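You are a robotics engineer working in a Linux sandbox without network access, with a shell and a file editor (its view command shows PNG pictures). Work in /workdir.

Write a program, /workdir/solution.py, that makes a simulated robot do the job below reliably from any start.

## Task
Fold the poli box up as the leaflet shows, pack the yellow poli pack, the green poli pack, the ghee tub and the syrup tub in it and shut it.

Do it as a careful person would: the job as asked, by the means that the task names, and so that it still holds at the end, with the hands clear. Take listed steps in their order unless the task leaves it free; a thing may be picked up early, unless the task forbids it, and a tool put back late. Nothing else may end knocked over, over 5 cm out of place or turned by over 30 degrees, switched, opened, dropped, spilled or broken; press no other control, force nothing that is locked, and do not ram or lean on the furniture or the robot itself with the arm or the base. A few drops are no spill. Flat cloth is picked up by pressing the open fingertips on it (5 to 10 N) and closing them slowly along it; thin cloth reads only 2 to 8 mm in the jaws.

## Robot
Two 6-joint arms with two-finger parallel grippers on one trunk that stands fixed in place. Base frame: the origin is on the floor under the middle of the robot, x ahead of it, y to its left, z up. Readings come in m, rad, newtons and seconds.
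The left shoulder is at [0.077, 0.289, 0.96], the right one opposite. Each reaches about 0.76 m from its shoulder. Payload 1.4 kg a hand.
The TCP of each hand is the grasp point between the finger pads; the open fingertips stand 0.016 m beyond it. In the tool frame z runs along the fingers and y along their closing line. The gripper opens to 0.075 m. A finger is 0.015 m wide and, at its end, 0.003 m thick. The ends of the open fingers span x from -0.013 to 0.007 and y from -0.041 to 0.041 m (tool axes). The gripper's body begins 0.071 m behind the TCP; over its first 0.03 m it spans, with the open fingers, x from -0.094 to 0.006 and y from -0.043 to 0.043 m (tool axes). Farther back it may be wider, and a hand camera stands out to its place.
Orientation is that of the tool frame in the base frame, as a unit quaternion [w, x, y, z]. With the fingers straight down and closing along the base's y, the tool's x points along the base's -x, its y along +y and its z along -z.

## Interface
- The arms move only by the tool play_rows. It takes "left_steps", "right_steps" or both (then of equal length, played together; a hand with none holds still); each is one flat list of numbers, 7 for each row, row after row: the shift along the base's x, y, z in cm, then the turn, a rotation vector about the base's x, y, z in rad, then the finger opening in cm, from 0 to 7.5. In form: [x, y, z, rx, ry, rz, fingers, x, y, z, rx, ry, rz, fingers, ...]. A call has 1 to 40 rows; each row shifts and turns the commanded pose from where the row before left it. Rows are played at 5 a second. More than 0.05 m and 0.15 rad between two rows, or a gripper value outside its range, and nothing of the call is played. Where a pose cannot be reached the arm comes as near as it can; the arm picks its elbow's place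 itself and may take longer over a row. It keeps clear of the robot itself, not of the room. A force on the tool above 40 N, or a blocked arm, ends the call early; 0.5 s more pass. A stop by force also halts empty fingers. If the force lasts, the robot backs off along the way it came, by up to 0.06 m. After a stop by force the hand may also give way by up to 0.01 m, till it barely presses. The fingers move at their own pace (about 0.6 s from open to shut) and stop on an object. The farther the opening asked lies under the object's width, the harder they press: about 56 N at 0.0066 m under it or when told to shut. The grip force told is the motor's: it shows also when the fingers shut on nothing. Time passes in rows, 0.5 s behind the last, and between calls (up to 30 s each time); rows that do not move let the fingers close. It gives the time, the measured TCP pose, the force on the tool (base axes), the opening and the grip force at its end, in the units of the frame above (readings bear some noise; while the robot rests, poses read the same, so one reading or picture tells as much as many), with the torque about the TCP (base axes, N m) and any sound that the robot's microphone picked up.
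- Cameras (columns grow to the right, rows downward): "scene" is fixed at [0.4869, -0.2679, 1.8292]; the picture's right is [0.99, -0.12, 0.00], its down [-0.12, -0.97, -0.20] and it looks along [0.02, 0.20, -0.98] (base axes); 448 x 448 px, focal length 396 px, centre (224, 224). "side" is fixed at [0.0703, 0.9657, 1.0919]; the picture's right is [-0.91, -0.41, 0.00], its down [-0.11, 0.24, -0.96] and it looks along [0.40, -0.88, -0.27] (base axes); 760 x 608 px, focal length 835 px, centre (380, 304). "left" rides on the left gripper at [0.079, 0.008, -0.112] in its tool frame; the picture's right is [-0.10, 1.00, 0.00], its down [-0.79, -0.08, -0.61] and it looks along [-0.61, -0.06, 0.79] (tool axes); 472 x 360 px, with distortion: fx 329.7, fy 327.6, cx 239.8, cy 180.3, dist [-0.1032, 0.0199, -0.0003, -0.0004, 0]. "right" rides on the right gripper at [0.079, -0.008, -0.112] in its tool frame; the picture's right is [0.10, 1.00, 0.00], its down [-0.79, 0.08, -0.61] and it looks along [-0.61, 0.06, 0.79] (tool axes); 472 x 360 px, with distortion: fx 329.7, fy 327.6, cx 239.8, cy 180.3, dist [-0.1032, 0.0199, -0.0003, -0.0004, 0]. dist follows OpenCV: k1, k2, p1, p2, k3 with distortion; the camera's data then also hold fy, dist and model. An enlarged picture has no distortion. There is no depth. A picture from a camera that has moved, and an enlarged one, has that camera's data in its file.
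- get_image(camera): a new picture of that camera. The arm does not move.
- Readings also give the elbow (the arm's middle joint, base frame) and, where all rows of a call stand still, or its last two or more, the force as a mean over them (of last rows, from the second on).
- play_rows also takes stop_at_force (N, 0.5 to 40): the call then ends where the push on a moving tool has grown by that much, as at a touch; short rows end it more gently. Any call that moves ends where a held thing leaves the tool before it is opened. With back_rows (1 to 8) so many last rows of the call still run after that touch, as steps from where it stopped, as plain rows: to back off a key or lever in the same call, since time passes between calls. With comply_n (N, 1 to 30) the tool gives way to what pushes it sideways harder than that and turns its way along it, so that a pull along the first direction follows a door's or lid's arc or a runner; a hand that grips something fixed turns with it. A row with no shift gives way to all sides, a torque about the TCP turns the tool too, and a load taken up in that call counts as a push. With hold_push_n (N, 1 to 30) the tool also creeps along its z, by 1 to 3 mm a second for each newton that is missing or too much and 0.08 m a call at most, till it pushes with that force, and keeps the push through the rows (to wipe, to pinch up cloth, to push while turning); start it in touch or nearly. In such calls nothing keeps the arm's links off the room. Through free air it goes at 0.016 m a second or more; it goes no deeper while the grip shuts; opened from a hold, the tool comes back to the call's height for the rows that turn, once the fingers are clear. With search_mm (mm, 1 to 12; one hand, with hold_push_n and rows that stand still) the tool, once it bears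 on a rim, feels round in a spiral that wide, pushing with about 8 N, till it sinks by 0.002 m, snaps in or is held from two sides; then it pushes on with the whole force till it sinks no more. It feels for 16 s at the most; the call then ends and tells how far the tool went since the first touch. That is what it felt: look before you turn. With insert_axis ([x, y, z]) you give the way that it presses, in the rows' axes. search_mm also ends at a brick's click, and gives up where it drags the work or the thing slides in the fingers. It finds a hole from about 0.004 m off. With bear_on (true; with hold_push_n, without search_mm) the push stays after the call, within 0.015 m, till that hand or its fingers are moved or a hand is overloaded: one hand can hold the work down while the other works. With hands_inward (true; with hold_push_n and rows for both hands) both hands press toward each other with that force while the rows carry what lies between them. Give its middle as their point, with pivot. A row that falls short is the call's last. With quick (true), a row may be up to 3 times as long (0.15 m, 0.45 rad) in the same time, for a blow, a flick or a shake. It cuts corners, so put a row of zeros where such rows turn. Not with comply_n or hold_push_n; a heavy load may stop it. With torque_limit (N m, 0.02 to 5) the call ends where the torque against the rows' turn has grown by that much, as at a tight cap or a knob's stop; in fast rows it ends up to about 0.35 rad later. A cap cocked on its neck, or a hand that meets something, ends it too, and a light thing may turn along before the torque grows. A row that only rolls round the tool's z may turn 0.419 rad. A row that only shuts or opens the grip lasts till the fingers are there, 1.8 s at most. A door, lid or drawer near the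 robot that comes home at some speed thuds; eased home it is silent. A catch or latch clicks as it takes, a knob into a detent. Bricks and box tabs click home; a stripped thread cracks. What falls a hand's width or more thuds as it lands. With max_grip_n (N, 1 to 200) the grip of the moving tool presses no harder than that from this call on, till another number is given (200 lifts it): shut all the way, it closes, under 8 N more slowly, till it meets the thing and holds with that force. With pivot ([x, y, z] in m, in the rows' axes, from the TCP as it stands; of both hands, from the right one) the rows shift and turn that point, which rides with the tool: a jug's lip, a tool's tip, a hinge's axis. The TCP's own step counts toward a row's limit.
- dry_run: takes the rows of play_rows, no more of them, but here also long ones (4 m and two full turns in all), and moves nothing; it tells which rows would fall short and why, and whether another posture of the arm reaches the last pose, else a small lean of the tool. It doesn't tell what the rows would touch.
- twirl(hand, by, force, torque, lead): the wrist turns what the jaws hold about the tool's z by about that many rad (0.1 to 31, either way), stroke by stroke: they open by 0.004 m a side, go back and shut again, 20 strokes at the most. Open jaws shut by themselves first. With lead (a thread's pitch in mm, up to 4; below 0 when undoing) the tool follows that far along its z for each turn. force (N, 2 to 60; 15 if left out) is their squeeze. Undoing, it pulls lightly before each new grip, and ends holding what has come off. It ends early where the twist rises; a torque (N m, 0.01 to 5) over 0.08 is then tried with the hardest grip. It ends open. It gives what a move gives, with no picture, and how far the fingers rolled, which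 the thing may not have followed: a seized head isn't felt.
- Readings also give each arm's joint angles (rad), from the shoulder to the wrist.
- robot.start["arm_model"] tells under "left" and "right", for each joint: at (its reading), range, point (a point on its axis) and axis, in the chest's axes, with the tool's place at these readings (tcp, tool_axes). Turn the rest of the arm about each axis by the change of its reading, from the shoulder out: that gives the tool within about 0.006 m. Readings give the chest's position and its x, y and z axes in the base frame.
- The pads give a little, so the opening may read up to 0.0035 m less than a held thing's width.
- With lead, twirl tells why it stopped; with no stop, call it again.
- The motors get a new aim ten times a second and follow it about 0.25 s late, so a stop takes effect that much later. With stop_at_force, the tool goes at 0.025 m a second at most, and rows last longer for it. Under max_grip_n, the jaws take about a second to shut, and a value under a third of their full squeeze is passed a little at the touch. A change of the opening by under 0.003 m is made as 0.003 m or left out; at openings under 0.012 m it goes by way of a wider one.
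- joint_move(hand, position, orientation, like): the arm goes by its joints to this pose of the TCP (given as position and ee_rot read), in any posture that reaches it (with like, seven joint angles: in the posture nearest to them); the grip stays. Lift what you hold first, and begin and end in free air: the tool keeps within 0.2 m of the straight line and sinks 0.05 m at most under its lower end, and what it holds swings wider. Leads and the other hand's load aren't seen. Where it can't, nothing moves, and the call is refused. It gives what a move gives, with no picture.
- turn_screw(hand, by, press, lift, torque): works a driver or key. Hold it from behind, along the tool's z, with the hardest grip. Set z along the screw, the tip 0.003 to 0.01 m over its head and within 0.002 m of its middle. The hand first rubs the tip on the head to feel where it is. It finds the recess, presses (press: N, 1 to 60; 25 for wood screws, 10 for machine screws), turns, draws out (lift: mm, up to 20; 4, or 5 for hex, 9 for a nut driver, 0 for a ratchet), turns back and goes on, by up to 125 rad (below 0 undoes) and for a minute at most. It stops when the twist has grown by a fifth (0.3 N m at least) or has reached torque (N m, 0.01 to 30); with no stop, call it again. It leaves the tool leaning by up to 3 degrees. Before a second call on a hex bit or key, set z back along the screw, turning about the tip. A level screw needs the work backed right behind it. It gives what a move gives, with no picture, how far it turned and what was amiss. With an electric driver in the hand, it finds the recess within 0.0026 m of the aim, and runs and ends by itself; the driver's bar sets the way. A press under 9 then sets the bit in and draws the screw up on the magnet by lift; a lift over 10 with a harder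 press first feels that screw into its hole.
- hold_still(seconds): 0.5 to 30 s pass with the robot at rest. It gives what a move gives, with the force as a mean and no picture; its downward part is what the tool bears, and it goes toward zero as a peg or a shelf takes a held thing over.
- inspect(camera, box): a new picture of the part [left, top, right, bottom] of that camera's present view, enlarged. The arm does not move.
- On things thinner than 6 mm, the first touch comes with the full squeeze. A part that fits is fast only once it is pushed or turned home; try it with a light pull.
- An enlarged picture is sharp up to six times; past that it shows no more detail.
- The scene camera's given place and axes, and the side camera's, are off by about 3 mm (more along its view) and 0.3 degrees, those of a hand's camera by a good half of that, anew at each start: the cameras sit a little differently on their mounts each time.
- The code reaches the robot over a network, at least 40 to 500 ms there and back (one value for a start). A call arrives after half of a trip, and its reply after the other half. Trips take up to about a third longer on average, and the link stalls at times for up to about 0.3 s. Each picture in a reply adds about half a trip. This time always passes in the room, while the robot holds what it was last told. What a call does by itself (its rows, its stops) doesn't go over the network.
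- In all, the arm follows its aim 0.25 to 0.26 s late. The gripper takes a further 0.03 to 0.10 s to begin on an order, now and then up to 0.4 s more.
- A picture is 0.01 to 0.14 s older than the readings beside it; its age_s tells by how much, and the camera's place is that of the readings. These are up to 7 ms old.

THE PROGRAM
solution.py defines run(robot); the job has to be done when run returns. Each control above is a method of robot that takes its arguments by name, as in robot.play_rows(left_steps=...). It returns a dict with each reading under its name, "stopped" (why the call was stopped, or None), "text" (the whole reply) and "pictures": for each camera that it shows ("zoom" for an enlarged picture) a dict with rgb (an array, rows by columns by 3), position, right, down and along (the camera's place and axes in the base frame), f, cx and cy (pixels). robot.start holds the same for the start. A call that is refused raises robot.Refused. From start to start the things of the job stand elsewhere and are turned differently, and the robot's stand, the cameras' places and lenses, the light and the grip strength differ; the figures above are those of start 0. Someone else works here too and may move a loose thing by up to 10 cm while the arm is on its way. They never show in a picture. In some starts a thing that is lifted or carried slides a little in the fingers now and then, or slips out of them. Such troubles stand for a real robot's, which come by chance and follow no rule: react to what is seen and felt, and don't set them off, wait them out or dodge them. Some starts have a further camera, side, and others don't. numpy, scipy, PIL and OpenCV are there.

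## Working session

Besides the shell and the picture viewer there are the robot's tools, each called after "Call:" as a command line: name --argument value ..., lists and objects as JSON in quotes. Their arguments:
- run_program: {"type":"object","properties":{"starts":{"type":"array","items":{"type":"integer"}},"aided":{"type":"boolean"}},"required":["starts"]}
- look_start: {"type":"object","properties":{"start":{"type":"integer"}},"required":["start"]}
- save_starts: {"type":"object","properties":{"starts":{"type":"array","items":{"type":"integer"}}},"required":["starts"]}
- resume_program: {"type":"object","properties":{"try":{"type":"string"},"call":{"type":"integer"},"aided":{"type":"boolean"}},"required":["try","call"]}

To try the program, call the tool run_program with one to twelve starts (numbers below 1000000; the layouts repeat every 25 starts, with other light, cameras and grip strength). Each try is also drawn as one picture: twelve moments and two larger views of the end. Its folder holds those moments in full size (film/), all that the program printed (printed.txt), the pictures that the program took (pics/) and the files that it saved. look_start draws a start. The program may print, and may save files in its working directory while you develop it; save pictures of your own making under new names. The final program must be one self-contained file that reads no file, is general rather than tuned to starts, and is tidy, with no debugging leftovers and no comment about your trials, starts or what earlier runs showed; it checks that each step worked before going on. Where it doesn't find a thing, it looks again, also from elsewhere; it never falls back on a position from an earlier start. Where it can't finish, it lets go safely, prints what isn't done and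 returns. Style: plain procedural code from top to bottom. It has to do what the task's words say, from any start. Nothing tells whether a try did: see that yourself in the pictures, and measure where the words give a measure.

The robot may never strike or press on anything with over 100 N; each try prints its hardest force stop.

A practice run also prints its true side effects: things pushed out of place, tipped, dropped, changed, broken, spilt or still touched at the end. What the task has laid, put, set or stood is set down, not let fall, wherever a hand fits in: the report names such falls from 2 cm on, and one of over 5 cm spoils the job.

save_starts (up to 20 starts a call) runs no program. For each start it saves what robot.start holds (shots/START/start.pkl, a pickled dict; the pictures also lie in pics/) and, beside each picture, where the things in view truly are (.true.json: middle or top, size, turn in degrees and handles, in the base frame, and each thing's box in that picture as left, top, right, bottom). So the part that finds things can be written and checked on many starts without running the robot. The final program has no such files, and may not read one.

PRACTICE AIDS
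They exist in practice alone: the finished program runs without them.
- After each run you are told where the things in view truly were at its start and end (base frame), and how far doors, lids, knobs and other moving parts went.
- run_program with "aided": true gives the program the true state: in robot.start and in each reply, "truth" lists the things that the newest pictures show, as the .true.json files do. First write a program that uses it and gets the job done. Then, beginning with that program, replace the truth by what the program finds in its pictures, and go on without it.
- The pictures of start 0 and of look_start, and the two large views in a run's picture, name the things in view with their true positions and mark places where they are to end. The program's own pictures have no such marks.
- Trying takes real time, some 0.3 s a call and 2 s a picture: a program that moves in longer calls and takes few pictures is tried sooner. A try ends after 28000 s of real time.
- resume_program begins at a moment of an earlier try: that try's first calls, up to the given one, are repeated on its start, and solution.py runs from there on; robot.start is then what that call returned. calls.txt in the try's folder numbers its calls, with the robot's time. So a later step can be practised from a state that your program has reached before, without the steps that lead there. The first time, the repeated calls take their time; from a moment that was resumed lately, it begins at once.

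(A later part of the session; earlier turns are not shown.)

```bash
cd /workdir; wc -l dev/*.py; ls runs | tail -5
```

```text
  136 dev/10_geom.py
  199 dev/20_arm.py
  151 dev/25_plan.py
  136 dev/30_see.py
  127 dev/40_cal.py
  107 dev/50_fold.py
   90 dev/55_fold2.py
   94 dev/90_dbg.py
   41 dev/base0.py
   20 dev/kin.py
    2 dev/outline.py
 1103 total
035_start7
036_start7
037_start7
038_start7
039_start7
```

```bash
cd /workdir; cat dev/10_geom.py dev/20_arm.py
```

```text
import numpy as np
import cv2
from scipy import ndimage
from scipy.spatial.transform import Rotation

MM = 0.001
HANDS = ("left", "right")
EX, EY, EZ = np.eye(3)
TABLE = 0.74
DOWN = np.diag([-1.0, 1.0, -1.0])
S = {}  # all that is known of the robot and the room


class Trouble(Exception):
    """The job cannot go on."""


# ---------------------------------------------------------------- geometry

def unit(v):
    return np.asarray(v, float) / np.linalg.norm(v)


def rot(v):
    return cv2.Rodrigues(np.asarray(v, float))[0]


def turn(axis, degrees):
    return rot(np.asarray(axis, float) * np.radians(degrees))


def rotvec(R):
    return Rotation.from_matrix(R).as_rotvec()


def from_quat(q):
    return Rotation.from_quat([q[1], q[2], q[3], q[0]]).as_matrix()


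# ---------------------------------------------------------------- the blank
# Box frame: X across, Y from the front wall to the lid, Z up from the table; lengths in mm.

CARD = 3.0


def mirrored(points):
    return [(-x, y) for x, y in points[::-1]]


def both_halves(points):
    return points + mirrored(points)


SIDE = [(91.5, -94), (139.6, -94), (139.6, 94), (91.5, 94)]
FRONT_EAR = [(94.8, -93.3), (94.8, -153), (127.5, -153), (137.7, -133), (137.7, -93.3)]
BACK_EAR = [(137.7, 93.3), (137.7, 128.5), (127.5, 148.3), (94.8, 148.3), (94.8, 93.3)]
WING = [(87, 151), (95, 153), (103, 158.5), (111, 167), (119, 179.5), (127, 195), (127, 305.4), (87, 321)]
# name: parent, point on the crease, axis of folding, outline (anticlockwise)
PANELS = {
    "base": (None, (0, 0), EZ, both_halves([(91.5, -96.5), (91.5, 96.5)])),
    "left side": ("base", (-91.5, 0), EY, mirrored(SIDE)),
    "right side": ("base", (91.5, 0), -EY, SIDE),
    "left front ear": ("left side", (0, -93.3), -EX, mirrored(FRONT_EAR)),
    "right front ear": ("right side", (0, -93.3), -EX, FRONT_EAR),
    "left back ear": ("left side", (0, 93.3), EX, mirrored(BACK_EAR)),
    "right back ear": ("right side", (0, 93.3), EX, BACK_EAR),
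    "front wall": ("base", (0, -96.5), -EX, both_halves([(92.9, -144.5), (92.9, -96.5)])),
    "wall top": ("front wall", (0, -144.5), -EX, both_halves([(88.6, -151.5), (89, -144.5)])),
    "inner wall": ("wall top", (0, -151.5), -EX, both_halves(
        [(32.5, -198), (34, -201), (66, -201), (67.5, -198), (85.8, -198), (88.6, -151.5)])),
    "back wall": ("base", (0, 96.5), EX, both_halves([(91.5, 96.5), (91.5, 144.6)])),
    "lid": ("back wall", (0, 144.6), EX, both_halves([(87, 144.6), (87, 327.6)])),
    "left lid wing": ("lid", (-87, 0), EY, mirrored(WING)),
    "right lid wing": ("lid", (87, 0), -EY, WING),
    "lid flap": ("lid", (0, 327.6), EX, both_halves([(82, 327.6), (70.6, 367.5)])),
}
SLOTS = [[(x - 18.5, -92.7), (x - 18.5, -88), (x + 18.5, -88), (x + 18.5, -92.7)] for x in (-50.5, 50.5)]


def panel_frames(angles):
    """For each panel (R, t), which takes its points from the flat blank to the folded box."""
    frames = {"base": (np.eye(3), np.zeros(3))}
    for name, (parent, point, axis, _) in PANELS.items():
        if parent:
            R, t = frames[parent]
            M, p = turn(axis, angles[name]), np.array([*point, CARD / 2])
            frames[name] = (R @ M, R @ (p - M @ p) + t)
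    return frames


def to_world(points, box=None):
    x, y, z, yaw = S["box"] if box is None else box
    return np.asarray(points, float) * MM @ rot(EZ * yaw).T + [x, y, z]


def to_box(points):
    return (np.asarray(points, float) - S["box"][:3]) @ box_axes() / MM


def box_axes():
    return rot(EZ * S["box"][3])


def along_outline(outline, step):
    """Points along a polygon and the outward normals there."""
    points, normals = [], []
    outline = np.array(outline, float)
    for a, b in zip(outline, np.roll(outline, -1, 0)):
        length = np.linalg.norm(b - a)
        if length > 6:
            n = max(1, int(length / step))
            points += [a + (b - a) * (k + 0.5) / n for k in range(n)]
            normals += [np.array([b[1] - a[1], a[0] - b[0]]) / length] * n
    return np.array(points), np.array(normals)


def within(outline, points):
    shape = np.array(outline, np.float32)
    return np.array([cv2.pointPolygonTest(shape, (float(x), float(y)), False) >= 0 for x, y in points])


def flat_edges():
    """Points and normals along the cut edges of the flat blank."""
    points, normals = [], []
    for _, _, _, outline in PANELS.values():
        p, n = along_outline(outline, 4)
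        free = ~np.any([within(panel[3], p + n) for panel in PANELS.values()], 0)
        points.append(p[free])
        normals.append(n[free])
    for slot in SLOTS:
        p, n = along_outline(slot, 2)
        points.append(p)
        normals.append(n)
    points, normals = np.vstack(points), np.vstack(normals)
    return np.c_[points, np.full(len(points), CARD)], np.c_[normals, np.zeros(len(points))]


# ---------------------------------------------------------------- the arms
# A pose is (place of the TCP, tool axes, opening in mm, force and moment that the tool exerts), all as they truly are.

JOINTS = [0, 1, 3, 4, 5, 6]
TIP = 16.0  # mm from the TCP to the fingertips
UPPER_ARM, FOREARM, WRIST_LENGTH, ELBOW_OFFSET = 0.264, 0.2523, 0.074, 0.24
WRIST = np.array([-0.044, 0.0, -0.1663])  # where the last two axes meet, in the tool frame
LINK_WEIGHTS = np.array([0.0, 13.7, 9.8, 4.4, 3.9, 6.9])
STIFFNESS = np.array([80.0, 80.0, 80.0, 10.0, 10.0, 10.0])
FRICTION = np.radians(0.22)  # how far a joint trails its command
LOAD_FLEX = np.radians([0, 0.01, 0.1, 0.6, 0.6, 0])  # how far a link gives beyond its motor, per N m
NO_LOAD = np.zeros(6)
# joint offsets, joint flex per N m, shift and turn of the camera on its mount
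ARM_GUESS = np.r_[np.zeros(6), np.radians([0, 0.07, 0.3, 0.7, 0.65, 0]), np.zeros(6)]
ARM_DOUBT = np.r_[np.radians([1, 1.5, 1.5, 2, 2, 3]), np.radians([1e-3, 0.04, 0.12, 0.35, 0.3, 1e-3]),
                  [0.0015] * 3, [0.003] * 3]


def forward(hand, q):
    """The tool's place and axes, and the joints' points and axes, at one or many sets of joint angles."""
    foot, side = S["feet"][hand]
    yaw, lean, bend, pitch, sway, roll = np.moveaxis(q, -1, 0)[..., None]
    h, a = np.cos(yaw) * EX + np.sin(side * yaw) * EY, np.cos(yaw) * EY - np.sin(side * yaw) * EX
    pitch = lean + bend + pitch
    upper, fore, d = (np.sin(t) * h + np.cos(t) * EZ for t in (lean, lean + bend - ELBOW_OFFSET, pitch))
    n = np.sin(pitch) * EZ - np.cos(pitch) * h
    z = np.sin(sway) * d + side * np.cos(sway) * a
    y = np.sin(sway) * a - side * np.cos(sway) * d
    c, s = np.cos(roll), np.sin(side * roll)
    R = np.stack([s * y - c * n, c * y + s * n, z], -1)
    points = foot + np.cumsum(np.stack([0 * h, 0.02 * h, UPPER_ARM * upper, FOREARM * fore, WRIST_LENGTH * d, 0 * h], -2), -2)
    return points[..., 5, :] - R @ WRIST, R, points, np.stack([side * EZ + 0 * h, a, a, a, -side * n, side * z], -2)


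def inverse(hand, p, R):
    """Joint angles for one or many tool poses, and the room (rad) left to the joints' ends."""
    foot, side = S["feet"][hand]
    z = R[..., 2]
    wrist = p + R @ WRIST
    h = (wrist - foot) * [1, 1, 0]
    h /= np.linalg.norm(h, axis=-1, keepdims=True)
    a = np.cross(EZ, h)
    pitch = np.arctan2((z * h).sum(-1), z[..., 2]) % (2 * np.pi)
    d = np.sin(pitch)[..., None] * h + np.cos(pitch)[..., None] * EZ
    shoulder, knuckle = foot + 0.02 * h, wrist - WRIST_LENGTH * d
    v = knuckle - shoulder
    span = np.linalg.norm(v, axis=-1)
    lean = np.arctan2((v * h).sum(-1), v[..., 2]) - np.arccos(
        np.clip((span ** 2 + UPPER_ARM ** 2 - FOREARM ** 2) / (2 * span * UPPER_ARM), -1, 1))
    bend = np.arccos(np.clip((span ** 2 - UPPER_ARM ** 2 - FOREARM ** 2) / (2 * UPPER_ARM * FOREARM), -1, 1))
    n = np.cross(d, a)
    roll = np.arctan2((R[..., 1] * n).sum(-1), -(R[..., 0] * n).sum(-1))
    q = np.stack([side * np.arctan2(h[..., 1], h[..., 0]), lean, bend + ELBOW_OFFSET, pitch - lean - bend - ELBOW_OFFSET,
                  np.pi / 2 - side * np.arcsin(np.clip((z * a).sum(-1), -1, 1)), side * roll], -1)
    room = np.minimum(q - S["ranges"][hand][:, 0], S["ranges"][hand][:, 1] - q).min(-1)
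    return q, np.minimum(room, (UPPER_ARM + FOREARM - span) * 8)


def jacobian(hand, q):
    p, _, points, axes = forward(hand, q)
    return np.concatenate([np.cross(axes, p[..., None, :] - points), axes], -1)


def joint_errors(hand, q, load=NO_LOAD, cal=None):
    """By how much the joints truly stand beyond their readings."""
    cal = S["cal"][hand] if cal is None else cal
    p, R, points, axes = forward(hand, q)
    centres = np.vstack([(points[:4] + points[1:5]) / 2, points[5] + np.outer([0.035, 0.065], R[:, 2])])
    moments = np.cumsum((centres * LINK_WEIGHTS[:, None])[::-1], 0)[::-1]
    weights = np.cumsum(LINK_WEIGHTS[::-1])[::-1]
    torques = (np.cross(moments - points * weights[:, None], -EZ) * axes).sum(1)
    return cal[:6] + cal[6:12] * torques - LOAD_FLEX * (np.c_[np.cross(axes, p - points), axes] @ load)


def joints(hand, reply=None):
    return np.array((reply or S["reply"])[hand + "_joint angles"])[JOINTS]


def read_pose(hand):
    return np.array(S["reply"][hand + "_position"]), from_quat(S["reply"][hand + "_ee_rot"])


def gap(hand):
    return S["reply"][hand + "_finger_gap"] / MM


def felt(hand):
    """The force and moment that the tool exerts, from how far the joints stay behind their commands."""
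    q = joints(hand)
    J = jacobian(hand, q)
    torques = STIFFNESS * (inverse(hand, *S["sent"][hand])[0] - q - S["lead"][hand])
    scale = np.diag([1, 1, 1, 0.05, 0.05, 0.05]) * 20
    A = J @ scale / (STIFFNESS * FRICTION)[:, None]
    return scale @ np.linalg.solve(A.T @ A + np.eye(6), A.T @ (torques / (STIFFNESS * FRICTION)))


def true_pose(hand):
    q = joints(hand)
    return (*forward(hand, q + joint_errors(hand, q, felt(hand)))[:2], gap(hand), NO_LOAD)


def rebase(hand):
    """Take up the robot's own view that the hand is commanded to where it stands."""
    S["sent"][hand], S["lead"][hand] = read_pose(hand), np.zeros(6)
    S["aim"][hand] = true_pose(hand)


def begin(robot):
    start = robot.start
    S.update(robot=robot, reply=start, feet={}, ranges={}, cal={}, aim={}, sent={}, lead={}, unsure=set())
    for hand in HANDS:
        model = start["arm_model"][hand]
        S["feet"][hand] = np.add(start["chest position"], [*model["point"][0][:2], 0]), model["axis"][0][2]
        S["ranges"][hand] = np.array(model["range"])[JOINTS]
        S["cal"][hand] = ARM_GUESS.copy()
        rebase(hand)


def between(a, b, s):
    """The pose at the fraction s of the way from a to b."""
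    return a[0] + (b[0] - a[0]) * s, rot(rotvec(b[1] @ a[1].T) * s) @ a[1], a[2] + (b[2] - a[2]) * s, a[3] + (b[3] - a[3]) * s


def line(a, b, step=35.0, rows=1):
    """Rows from pose a to pose b, at most step mm apart."""
    angle = np.linalg.norm(rotvec(b[1] @ a[1].T))
    n = int(np.ceil(max(rows, np.linalg.norm(b[0] - a[0]) / (step * MM), angle / min(0.12, step * 0.012),
                        np.linalg.norm(b[3][:3] - a[3][:3]) / 1.5)))
    return [between(a, b, (k + 1) / n) for k in range(n)]


def play(paths, **options):
    """Move the hands through poses, one a row. Gives the reason if the move was cut short."""
    count = max(len(path) for path in paths.values())
    for first in range(0, count, 40):
        steps = {}
        for hand, path in paths.items():
            (p0, R0), flat = S["sent"][hand], []
            q = inverse(hand, *S["aim"][hand][:2])[0]
            for k in range(first, min(first + 40, count)):
                p, R, opening, load = S["aim"][hand] = path[min(k, len(path) - 1)]
                before, q = q, inverse(hand, p, R)[0]
                S["lead"][hand] = np.clip(S["lead"][hand] + 2 * (q - before), -FRICTION, FRICTION)
                command = q - joint_errors(hand, q, load) + jacobian(hand, q) @ load / STIFFNESS + S["lead"][hand]
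                command = np.clip(command, S["ranges"][hand][:, 0] + [0, 0, 0.3, 0, 0, 0], S["ranges"][hand][:, 1])
                p, R = forward(hand, command)[:2]
                shift, spin = p - p0, rotvec(R @ R0.T)
                shift *= min(1.0, 0.049 / (np.linalg.norm(shift) + 1e-9))
                spin *= min(1.0, 0.148 / (np.linalg.norm(spin) + 1e-9))
                flat += [*(shift * 100), *spin, np.clip(opening / 10, 0, 7.5)]
                p0, R0 = p0 + shift, rot(spin) @ R0
            S["sent"][hand] = p0, R0
            steps[hand + "_steps"] = [float(v) for v in flat]
        S["reply"] = S["robot"].play_rows(**steps, **options)
        if S["reply"]["stopped"] or "hand out of reach" in S["reply"]["text"]:
            for hand in paths:
                opening = S["aim"][hand][2]
                rebase(hand)
                S["unsure"].add(hand)
                S["aim"][hand] = (*S["aim"][hand][:2], opening, NO_LOAD)
            print("short:", [l[-150:] for l in S["reply"]["text"].splitlines() if "reach" in l or "stopped" in l])
            return S["reply"]["stopped"] or "out of reach"
    return None


def move(hand, *poses, step=35.0, rows=1, **options):
    path, last = [], S["aim"][hand]
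    for pose in poses:
        path += line(last, pose, step, rows)
        last = pose
    return play({hand: path}, **options)


def tool(point, axes, opening, at=(0, 0, TIP), force=(0, 0, 0), moment=(0, 0, 0)):
    """The pose that has the tool's point `at` (mm) at `point` and exerts a force there; all else in the box frame."""
    B, arm = box_axes(), axes @ np.asarray(at, float)
    load = np.r_[B @ force, B @ (np.cross(arm * MM, force) + moment)]
    return to_world(np.asarray(point, float) - arm), B @ axes, float(opening), load


def heading(hand, p):
    v = p - S["feet"][hand][0]
    return np.degrees(np.arctan2(v[1], v[0]))


def pose_at(hand, q, opening):
    return (*forward(hand, q)[:2], opening, NO_LOAD)


def swing(hand, q0, q1, opening):
    """Rows that turn the joints evenly from q0 to q1."""
    way = np.linalg.norm(forward(hand, q0)[0] - forward(hand, q1)[0])
    n = int(np.ceil(max(way / 0.03, np.abs(q1 - q0).sum() / 0.16, np.abs(q1 - q0).max() / 0.1, 1)))
    return [pose_at(hand, q0 + (q1 - q0) * (k + 1) / n, opening) for k in range(n)]


def raised(pose, height):
    return pose[0] + EZ * max(0.0, TABLE + height * MM - pose[0][2]), pose[1], pose[2], NO_LOAD
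```

```bash
cd /workdir; cat dev/25_plan.py dev/50_fold.py dev/55_fold2.py
```

```text
# ---------------------------------------------------------------- keeping clear
# The arms are modelled as balls, obstacles as convex solids (A, b), which hold the points x with A x <= b.

# x, y, z and radius in the tool frame (mm); a finger's y counts from its pad
FINGER_BALLS = np.array([
    (-1, 2, 11, 5), (3, 3, -2, 5), (-17, 3, -1, 6), (2, 5, -20, 7), (-31, 5, -19, 8), (0, 7, -40, 9), (-24, 7, -42, 12),
    (-48, 7, -36, 10), (-70, 8, -52, 11), (-88, 9, -58, 11), (-6, 11, -60, 14)], float)
HAND_BALLS = np.array([
    (-10, 30, -80, 20), (-10, -30, -80, 20), (-80, 32, -76, 22), (-80, -32, -76, 22), (-44, 24, -80, 24), (-44, -24, -80, 24),
    (-44, 0, -118, 33), (-74, 0, -98, 20), (88, 0, -113, 24), (48, 0, -119, 12), (12, 0, -124, 12)], float)
RADII = MM * np.r_[FINGER_BALLS[:, 3], FINGER_BALLS[:, 3], HAND_BALLS[:, 3], 35, 38, 50, [36] * 6]
TIP_BALLS = [0, len(FINGER_BALLS)]
BIG_BALLS = np.r_[TIP_BALLS, 6, 6 + len(FINGER_BALLS), np.flatnonzero(RADII > 0.0125)]
FRONT_BALLS = np.arange(2 * len(FINGER_BALLS) + len(HAND_BALLS))
PARKED = np.array([-0.35, 0.1, 1.55, 1.3, np.pi / 2, 0.0])


def other(hand):
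    return HANDS[1 - HANDS.index(hand)]


def block(centre, axes, half):
    A = np.vstack([axes.T, -axes.T])
    return A, A @ centre + np.r_[half, half]


SHELF = block(np.array([0.06, 0, 0.841]), np.eye(3), [0.12, 0.438, 0.063])


def slab(name, frames):
    """A panel of the box as an obstacle."""
    outline = cv2.convexHull(np.array(PANELS[name][3], np.float32))[:, 0].astype(float)
    sides = np.roll(outline, -1, 0) - outline
    A = np.vstack([np.c_[sides[:, 1], -sides[:, 0], 0 * sides[:, 0]] / np.linalg.norm(sides, axis=1)[:, None], EZ, -EZ])
    b = np.r_[(A[:-2, :2] * outline).sum(1), CARD, 0] * MM
    R, t = frames[name]
    A = A @ (box_axes() @ R).T
    return A, b + A @ to_world(t)


def panels(skip=(), **changes):
    """The raised panels as obstacles."""
    frames = panel_frames({**S["angles"], **changes})
    return [slab(name, frames) for name, (R, t) in frames.items() if name not in skip and (R[2, 2] < 0.99 or t[2] > 8)]


def balls(hand, q, opening):
    """The middles of the arm's balls, at one or many sets of joint angles."""
    p, R, points, axes = forward(hand, q)
    finger = FINGER_BALLS[:, :3] + np.asarray(opening, float)[..., None, None] / 2 * EY
    local = np.concatenate([finger, finger * [1, -1, 1], HAND_BALLS[:, :3] + 0 * finger[..., :1, :]], -2) * MM
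    elbow, knuckle, wrist = (points[..., k, :] for k in (2, 3, 4))
    above = np.cross(knuckle - elbow, axes[..., 1, :]) / FOREARM
    links = [wrist, wrist - S["feet"][hand][1] * 0.066 * axes[..., 4, :], knuckle + 0.15 * (wrist - knuckle)]
    links += [knuckle + (elbow - knuckle) * s + 0.018 * above for s in (0.15, 0.3, 0.45, 0.6, 0.8, 1)]
    return np.concatenate([p[..., None, :] + local @ np.swapaxes(R, -1, -2), np.stack(links, -2)], -2), points


def distance(middles, solid):
    return ((middles @ solid[0].T - solid[1]).max(-1) - RADII).min(-1)


def assess(hand, paths, solids):
    """For paths of equal length: the least clearance (mm), and the balls as they stand and as they are commanded."""
    p, R, opening, load = (np.array([[pose[k] for pose in path] for path in paths]) for k in range(4))
    q, room = inverse(hand, p, R)
    command = q + (jacobian(hand, q) @ load[..., None])[..., 0] / STIFFNESS
    room = np.minimum(room, np.minimum(command - S["ranges"][hand][:, 0], S["ranges"][hand][:, 1] - command).min(-1))
    (middles, points), (sent, _) = balls(hand, q, opening), balls(hand, command, opening)
    gaps = [(room - 0.03) * 0.25, (room > 0.03) - 0.5, np.delete(middles[..., 2] - RADII, TIP_BALLS, -1).min(-1) - TABLE + 0.012]
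    gaps.append(2 * (0.11 - np.linalg.norm(forward(hand, command)[0] - p, axis=-1)))
    gaps += [distance(middles, solid) for solid in (SHELF, *S["room"].values(), *solids)] + [distance(sent, SHELF)]
    upper_arm = np.stack([points[..., 1, :] + (points[..., 2, :] - points[..., 1, :]) * s for s in (-0.15, 0.1, 0.35, 0.6)], -2)
    own = np.linalg.norm(middles[..., FRONT_BALLS, None, :] - upper_arm[..., None, :, :], axis=-1).min(-1)
    gaps.append((own - RADII[FRONT_BALLS]).min(-1) - 0.05)
    return np.min(gaps, (0, 2)) / MM, np.concatenate([middles, sent], 1)


def apart(one, many):
    """The least distance (mm) between the balls of one path and those of each of many paths."""
    a, b = one[:, BIG_BALLS].reshape(-1, 3), many[:, :, BIG_BALLS]
    d = np.sqrt(np.maximum((a * a).sum(1) + (b * b).sum(-1)[..., None] - 2 * b @ a.T, 0)) - np.tile(RADII[BIG_BALLS], len(one))
    return (d.min(-1) - RADII[BIG_BALLS]).min((1, 2)) / MM


def rank(options, solids, enough=20):
    """Options are (cost, hand, path, details). Gives those that are clear, best first, with merit and balls."""
    ranked = []
    for hand in HANDS:
        own = [option for option in options if option[1] == hand]
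        if own:
            gaps, middles = assess(hand, [option[2] for option in own], solids)
            ranked += [(min(g, enough) - option[0], option, m) for g, m, option in zip(gaps, middles, own) if g > 0]
    return sorted(ranked, key=lambda entry: -entry[0])


def choose(works, holds):
    """The best pair of ranked options, one for each hand, in which the arms keep apart and the blank does not spin."""
    best = (-np.inf, None, None)
    for hand in HANDS:
        partners = [entry for entry in holds if entry[1][1] != hand]
        if not partners:
            continue
        merits, middles = np.array([entry[0] for entry in partners]), np.array([entry[2] for entry in partners])
        for merit, option, own in [entry for entry in works if entry[1][1] == hand][:40]:
            twist = np.abs([np.cross(p - middles[:, 0, 0], load[:3])[:, 2] + load[5] for p, _, _, load in option[2]]).max(0)
            total = merit + merits - 40 * np.maximum(twist - 0.2, 0)
            fit = np.flatnonzero((twist < 0.5) & (total + 30 > best[0]))[:250]
            if len(fit):
                gaps = apart(own, middles[fit])
                total = np.where(gaps > 0, total[fit] + np.minimum(gaps, 30), -np.inf)
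                if total.max() > best[0]:
                    best = total.max(), option, partners[fit[total.argmax()]][1]
    return best


def travel(hand, pose, height=90, solids=None, **options):
    """Go up, across by the joints, and down to a pose, by the lowest way that is clear."""
    start = S["aim"][hand]
    rest = assess(other(hand), [[S["aim"][other(hand)]]], [])[1]
    solids = panels() if solids is None and "box" in S else solids or []
    best = (-np.inf, None)
    for lift in (height, height + 50, height + 110, height + 170):
        q0, q1 = (np.clip(inverse(hand, *raised(a, lift)[:2])[0], *S["ranges"][hand].T) for a in (start, pose))
        middle = (q0 + q1) / 2
        for via in (middle, middle - [0, 0.35, 0, -0.2, 0, 0], (middle + PARKED) / 2):
            across = swing(hand, q0, via, pose[2]) + swing(hand, via, q1, pose[2])
            middles = balls(hand, inverse(hand, *(np.array([a[k] for a in across]) for k in (0, 1)))[0], [a[2] for a in across])[0]
            clear = min(min(distance(middles, solid).min() for solid in (SHELF, *S["room"].values(), *solids)) / MM,
                        apart(middles, rest)[0], ((middles[..., 2] - RADII).min() - TABLE) / MM - 25, 25)
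            if clear > best[0] + 2:
                best = clear, line(start, pose_at(hand, q0, start[2])) + across
            if clear >= 25:
                break
        if best[0] >= 25:
            break
    if best[0] < 5:
        print("tight travel", hand, best[0])
    return play({hand: best[1] + line(best[1][-1], pose, 25)}, **options)


def park(hand):
    """Lift the hand and put it out of the way."""
    travel(hand, pose_at(hand, PARKED, S["aim"][hand][2]), 130)
    if hand in S["unsure"]:
        p, R = S["sent"][hand]
        S["reply"] = S["robot"].joint_move(hand=hand, position=p.tolist(), like=S["reply"][hand + "_joint angles"],
                                           orientation=np.roll(Rotation.from_matrix(R).as_quat(), 1).tolist())
        S["unsure"].discard(hand)


# ---------------------------------------------------------------- folding

TORQUE = 1.6  # what a crease needs to go on folding, N mm for each mm of its length


def springs_back_to(angle):
    return max(0.0, 0.62 * (angle - 13))


def on_panel(name, point, angle=None):
    """Where a point of the flat blank is now, or would be with its panel at this angle."""
    R, t = panel_frames(S["angles"] if angle is None else {**S["angles"], name: angle})[name]
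    return R @ np.asarray(point, float) + t


def facing(out, flip):
    """Tool axes with the fingers straight down, closing along a direction."""
    return np.array([np.cross(flip * out, -EZ), flip * out, -EZ]).T


def pad_corner(axes, side, opening):
    """The lowest corner of a finger's pad, in the tool frame."""
    return np.array([np.clip(-40 * axes[2, 0], -5, 4), side * opening / 2, TIP])


def holds_at(places, press, push=(0, 0, 0)):
    """Options for pressing the blank on the table with shut fingers, at places (cost, x, y)."""
    options = []
    for hand in HANDS:
        for cost, x, y in places:
            ahead = turn(EZ, heading(hand, to_world([x, y, 0])) - np.degrees(S["box"][3]))
            for tilt, sway in ((0, 0), (15, -15), (15, 15), (22, 0), (32, -15), (32, 15), (35, 0), (46, 0)):
                for roll in (-90, -45, 0, 45, 90):
                    axes = ahead @ turn(EY, -tilt) @ turn(EX, sway) @ turn(EZ, roll) @ DOWN
                    pose = tool((x, y, CARD + 2 + tilt / 15), axes, 0, force=np.add(push, -EZ * press))
                    options.append((cost + tilt / 12 + abs(sway) / 15 + abs(roll) / 60, hand, [pose], press))
    return options


def take_hold(hold):
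    _, hand, (pose,), press = hold
    loose = (*pose[:3], NO_LOAD)
    travel(hand, (pose[0] + EZ * 0.012, *loose[1:]))
    move(hand, loose, loaded(pose, -EZ * press), step=4)


def loaded(pose, force):
    """The pose with a force (base frame) at the fingertips."""
    return (*pose[:3], np.r_[force, np.cross(pose[1][:, 2] * TIP * MM, force)])


def work(hand, poses, hold, step=5.0, rows=1):
    """Move one hand while the other holds the blank down and against its push."""
    path, last = [], S["aim"][hand]
    for pose in poses:
        path += line(last, pose, step, rows)
        last = pose
    held = [loaded(hold[2][0], -0.65 * pose[3][:3] * [1, 1, 0] - EZ * hold[3]) for pose in path]
    return play({hand: path, hold[1]: held})


def edge_tool(name, edge, upright):
    """Gives a function for poses in which a pad takes a panel's free edge round its crease."""
    _, point, axis, _ = PANELS[name]
    out = np.cross(EZ, axis)
    side, width = np.sign(upright[:, 1] @ out), (edge - [*point, 0]) @ out
    need = TORQUE * 186

    def pose(angle, share=0.0, push=0.0, wedge=3.0, under=0.0, off=0.0, down=0.0, opening=75.0):
        axes, M = turn(axis, -wedge) @ upright, turn(axis, angle)
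        past = angle > 90 - wedge
        along = M @ out if past else turn(axis, 90 - wedge) @ out
        tip = on_panel(name, edge, angle) - under * along + off * out
        force = M @ (EZ * share * need / (width - under * past) - out * push) - EZ * down
        return tool(tip, axes, opening, pad_corner(axes, side, opening), force)
    return pose


def side_strokes(pose):
    """Three strokes, each from where the one before has left the side."""
    first = [pose(0, off=8, under=-10), pose(0, off=8), pose(0, off=7, down=4), pose(0, 0, 2, down=4), pose(0, 0, 7, down=3),
             pose(0, 0, 12), pose(6, 0.5, 12), pose(13, 1, 12), pose(19, 1, 12), pose(12, 0.4, 4), pose(3, off=8)]
    second = [pose(0, wedge=15, off=8, under=-3), pose(0, wedge=15, off=7, down=4), pose(0, 0, 2, 15, down=4),
              pose(0, 0, 7, 15, down=3), pose(3, 0, 10, 15, 2.5), pose(10, 0.5, 10, 15, 2.5), pose(18, 1, 10, 15, 2.5),
              pose(30, 1, 7, 15, 2.5), pose(42, 1, 4, 15, 2.5), pose(52, 1, 2, 15, 2.5), pose(35, 0.4, 1, 15, 2.5),
              pose(20, wedge=15, under=4, off=9)]
    third = [pose(24, wedge=15, under=12, off=8), pose(24, 0, 1, 15, 12), pose(37, 0.5, 2, 15, 12), pose(50, 1, 1, 15, 12)]
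    third += [pose(a, 1, 0, np.interp(a, (75, 160), (15, 5)), 12, opening=np.interp(a, (75, 130), (75, 40))) for a in range(62, 159, 12)]
    third += [pose(a, (a - 92) / 66, 0, 5, 12, opening=40) for a in (140, 120, 100)] + [pose(88, 0, 0, 5, 8, 9, opening=40)]
    return first, second, third


def plan_side(name):
    sign = np.sign(PANELS[name][1][0])
    works = []
    for y in (-70, -35, 0, 35, 70):
        for flip in (-1, 1):
            for lean in (-40, -25, -12, 0, 12, 25, 40):
                strokes = side_strokes(edge_tool(name, np.array([sign * 139.6, y, 0]), turn(EX, lean) @ facing(EX, flip)))
                keys = [strokes[0][k] for k in (0, 5, 8)] + [strokes[1][k] for k in (6, 8)] + [strokes[2][k] for k in (5, 8, 10, 12)]
                works += [(abs(lean) / 3 + abs(y) / 30, hand, keys, strokes) for hand in HANDS]
    moving = [name, name.replace("side", "front ear"), name.replace("side", "back ear")]
    places = [(max(0, -sign * x - 30) / 5 + abs(y) / 40, x, y) for x in sign * np.array([-60, -40, -20]) for y in (-85, -55, -20, 20, 55, 85)]
    solids = panels() + panels(**{name: 120}) + panels(**{name: 165})
    return choose(rank(works, panels(moving)), rank(holds_at(places, 14, (sign * 8, 0, 0)), solids))


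def ear_stroke(name, axes):
    """The inner finger takes the ear round its crease, while the outer one comes to back the side up."""
    sx, sy = np.sign(PANELS[name][3][0])
    side = -np.sign(axes[0, 1] * sx)
    depth = 16.0
    edges = np.array([(x, 0, TIP - d) for d in range(0, 40, 2) for x in (6, -7 - 0.9 * d)])
    heights = (edges - pad_corner(axes, 0, 0)) @ axes[2]
    leading = max(edges[heights < depth], key=lambda point: -sy * (point @ axes[1]))
    height = 47.7 - depth + (leading - pad_corner(axes, 0, 0)) @ axes[2]

    def pose(angle, share=0.0, off=0.0, lift=0.0, slack=4.0):
        c, s = np.cos(np.radians(angle)), np.sin(np.radians(angle))
        out = np.array([sx * c, sy * s, 0])
        touch = [sx * (91.5 - 33 * s), sy * (93.3 + 33 * c), height + lift] + out * (1.5 + off)
        thick = 6.0 * np.clip((110 - angle) / 40, 0, 1)
        opening = max(13.0, 93 + slack - sx * touch[0] - thick)
        force = -out * share * TORQUE * 43 / 33 * ([1, 1, 1] if angle < 115 else [0, 1, 1])
        return tool(touch, axes, opening, leading + EY * side * (opening / 2 + thick), force)

    stroke = [pose(0, off=12, lift=28), pose(0, off=12), pose(0)] + [pose(a, 1) for a in range(15, 121, 15)]
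    return stroke + [pose(135, 1, slack=2), pose(152, 1, slack=0), pose(135, 0.6), pose(110, 0.3), pose(88, off=6), pose(88, off=6, lift=28)]


def flat_places():
    """Where the blank may be held against a level push."""
    places = [(0, x, y) for x in (-50, 0, 50) for y in (-55, 0, 55)]
    return places + [(1, x, y) for x in (-60, 0, 60) for y in (-180, -125, 125, 190, 260)]


def plan_ear(name):
    works = []
    for flip in (-1, 1):
        for lean in (-35, -22, -10, 0, 10, 22, 35):
            for tilt in (-10, 0, 10):
                axes = turn(EX, lean) @ turn(EY, tilt) @ facing(EX, flip)
                stroke = ear_stroke(name, axes)
                sloping = axes[1, 0] * np.sign(PANELS[name][3][0][1]) > 0
                works += [(abs(lean) / 3 + abs(tilt) / 2 + 4 * sloping, hand, [stroke[k] for k in (0, 1, 5, 8, 12, 16)], stroke) for hand in HANDS]
    solids = panels() + panels(**{name: 60}) + panels(**{name: 120})
    return choose(rank(works, panels((name, PANELS[name][0]))), rank(holds_at(flat_places(), 14), solids))


def wall_strokes(x, upright):
    """A pad lifts the end of the inner wall; then the inner finger rolls it over, while the outer one backs the wall up."""
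    side = np.sign(upright[1, 1])
    need = TORQUE * 180

    def point(y, front, top, inner):
        R, t = panel_frames({**S["angles"], "front wall": front, "wall top": top, "inner wall": inner})["inner wall"]
        return R @ [x, y, 0] + t, R[:, 2], -R[:, 1]

    def lift(front, share=0.0, push=0.0, off=0.0, down=0.0, up=0.0):
        axes = turn(EX, 3) @ upright
        tip, normal, out = point(-198, front, 7 * share, 6 * share)
        return tool(tip - EY * off + EZ * up, axes, 75, pad_corner(axes, -side, 75), normal * share * need / 100 - out * push - EZ * down)

    def roll(front, top, inner, share=1.0, push=0.0, off=0.0, up=0.0):
        total = front + top + inner
        axes = turn(EX, np.interp(total, (190, 255), (15, 0))) @ upright
        tip, normal, out = point(-198, front, top, inner)
        tip = tip - 11 * (out if total > 90 else EZ) - 1.5 * (normal if total > 90 else EY) - EY * off + EZ * up
        opening = max(0.0, (tip[1] - 1.5 + 98 + np.interp(total, (190, 230), (5, 0))) / abs(axes[1, 1])) if total > 95 else 0.0
        force = normal * share * need / np.interp(total, (103, 115, 190, 200), (90, 42, 42, 36)) - out * push
        at = pad_corner(axes, side, opening + 3) - EZ * 1.5
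        pose = tool(tip, axes, opening, at, force)
        lever = tip - [x, -96.5, 1.5]
        backing = max(0.0, (1.25 * need - np.cross(lever, force) @ -EX) / 45) * (total > 190)
        return (*pose[:3], pose[3] + tool(tip, axes, opening, at + axes.T @ ([x, -98, 46] - tip), EY * backing)[3])

    first = [lift(0, off=11, up=10), lift(0, off=11), lift(0, off=10, down=4), lift(0, 0, 2, down=4), lift(0, 0, 8, down=4),
             lift(0, 0, 8), lift(6, 0.5, 8), lift(13, 1, 8), lift(25, 1, 8), lift(38, 1, 7), lift(27, 0.5, 3), lift(14, off=12)]
    second = [roll(15, 0, 0, 0, off=16), roll(15, 0, 0, 0, 2), roll(25, 4, 3, 0.6, 4), roll(36, 7, 6, 1, 3), roll(48, 7, 6, 1, 1)]
    second += [roll(a, 7, 6) for a in (60, 75, 90)] + [roll(90, a, 11) for a in range(15, 91, 15)]
    second += [roll(90, 90, a) for a in range(24, 85, 12)]
    return first, second


def plan_wall():
    works = []
    for x in (-20, 0, 20):
        for flip in (-1, 1):
            for lean in (-35, -22, -10, 0, 10, 22, 35):
                strokes = wall_strokes(x, turn(EY, lean) @ facing(EY, flip))
                keys = [strokes[0][k] for k in (0, 4, 9)] + [strokes[1][k] for k in (0, 7, 10, 13, 16, 19)]
                works += [(abs(lean) / 3 + abs(x) / 20, hand, keys, strokes) for hand in HANDS]
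    places = [(abs(x) / 30 + max(0, y - 30) / 8, x, y) for x in (-50, -25, 0, 25, 50) for y in (10, 35, 55, 70)]
    moving = ("front wall", "wall top", "inner wall", "left front ear", "right front ear")
    return choose(rank(works, panels(moving)), rank(holds_at(places, 14, (0, -5, 0)), panels()))
```

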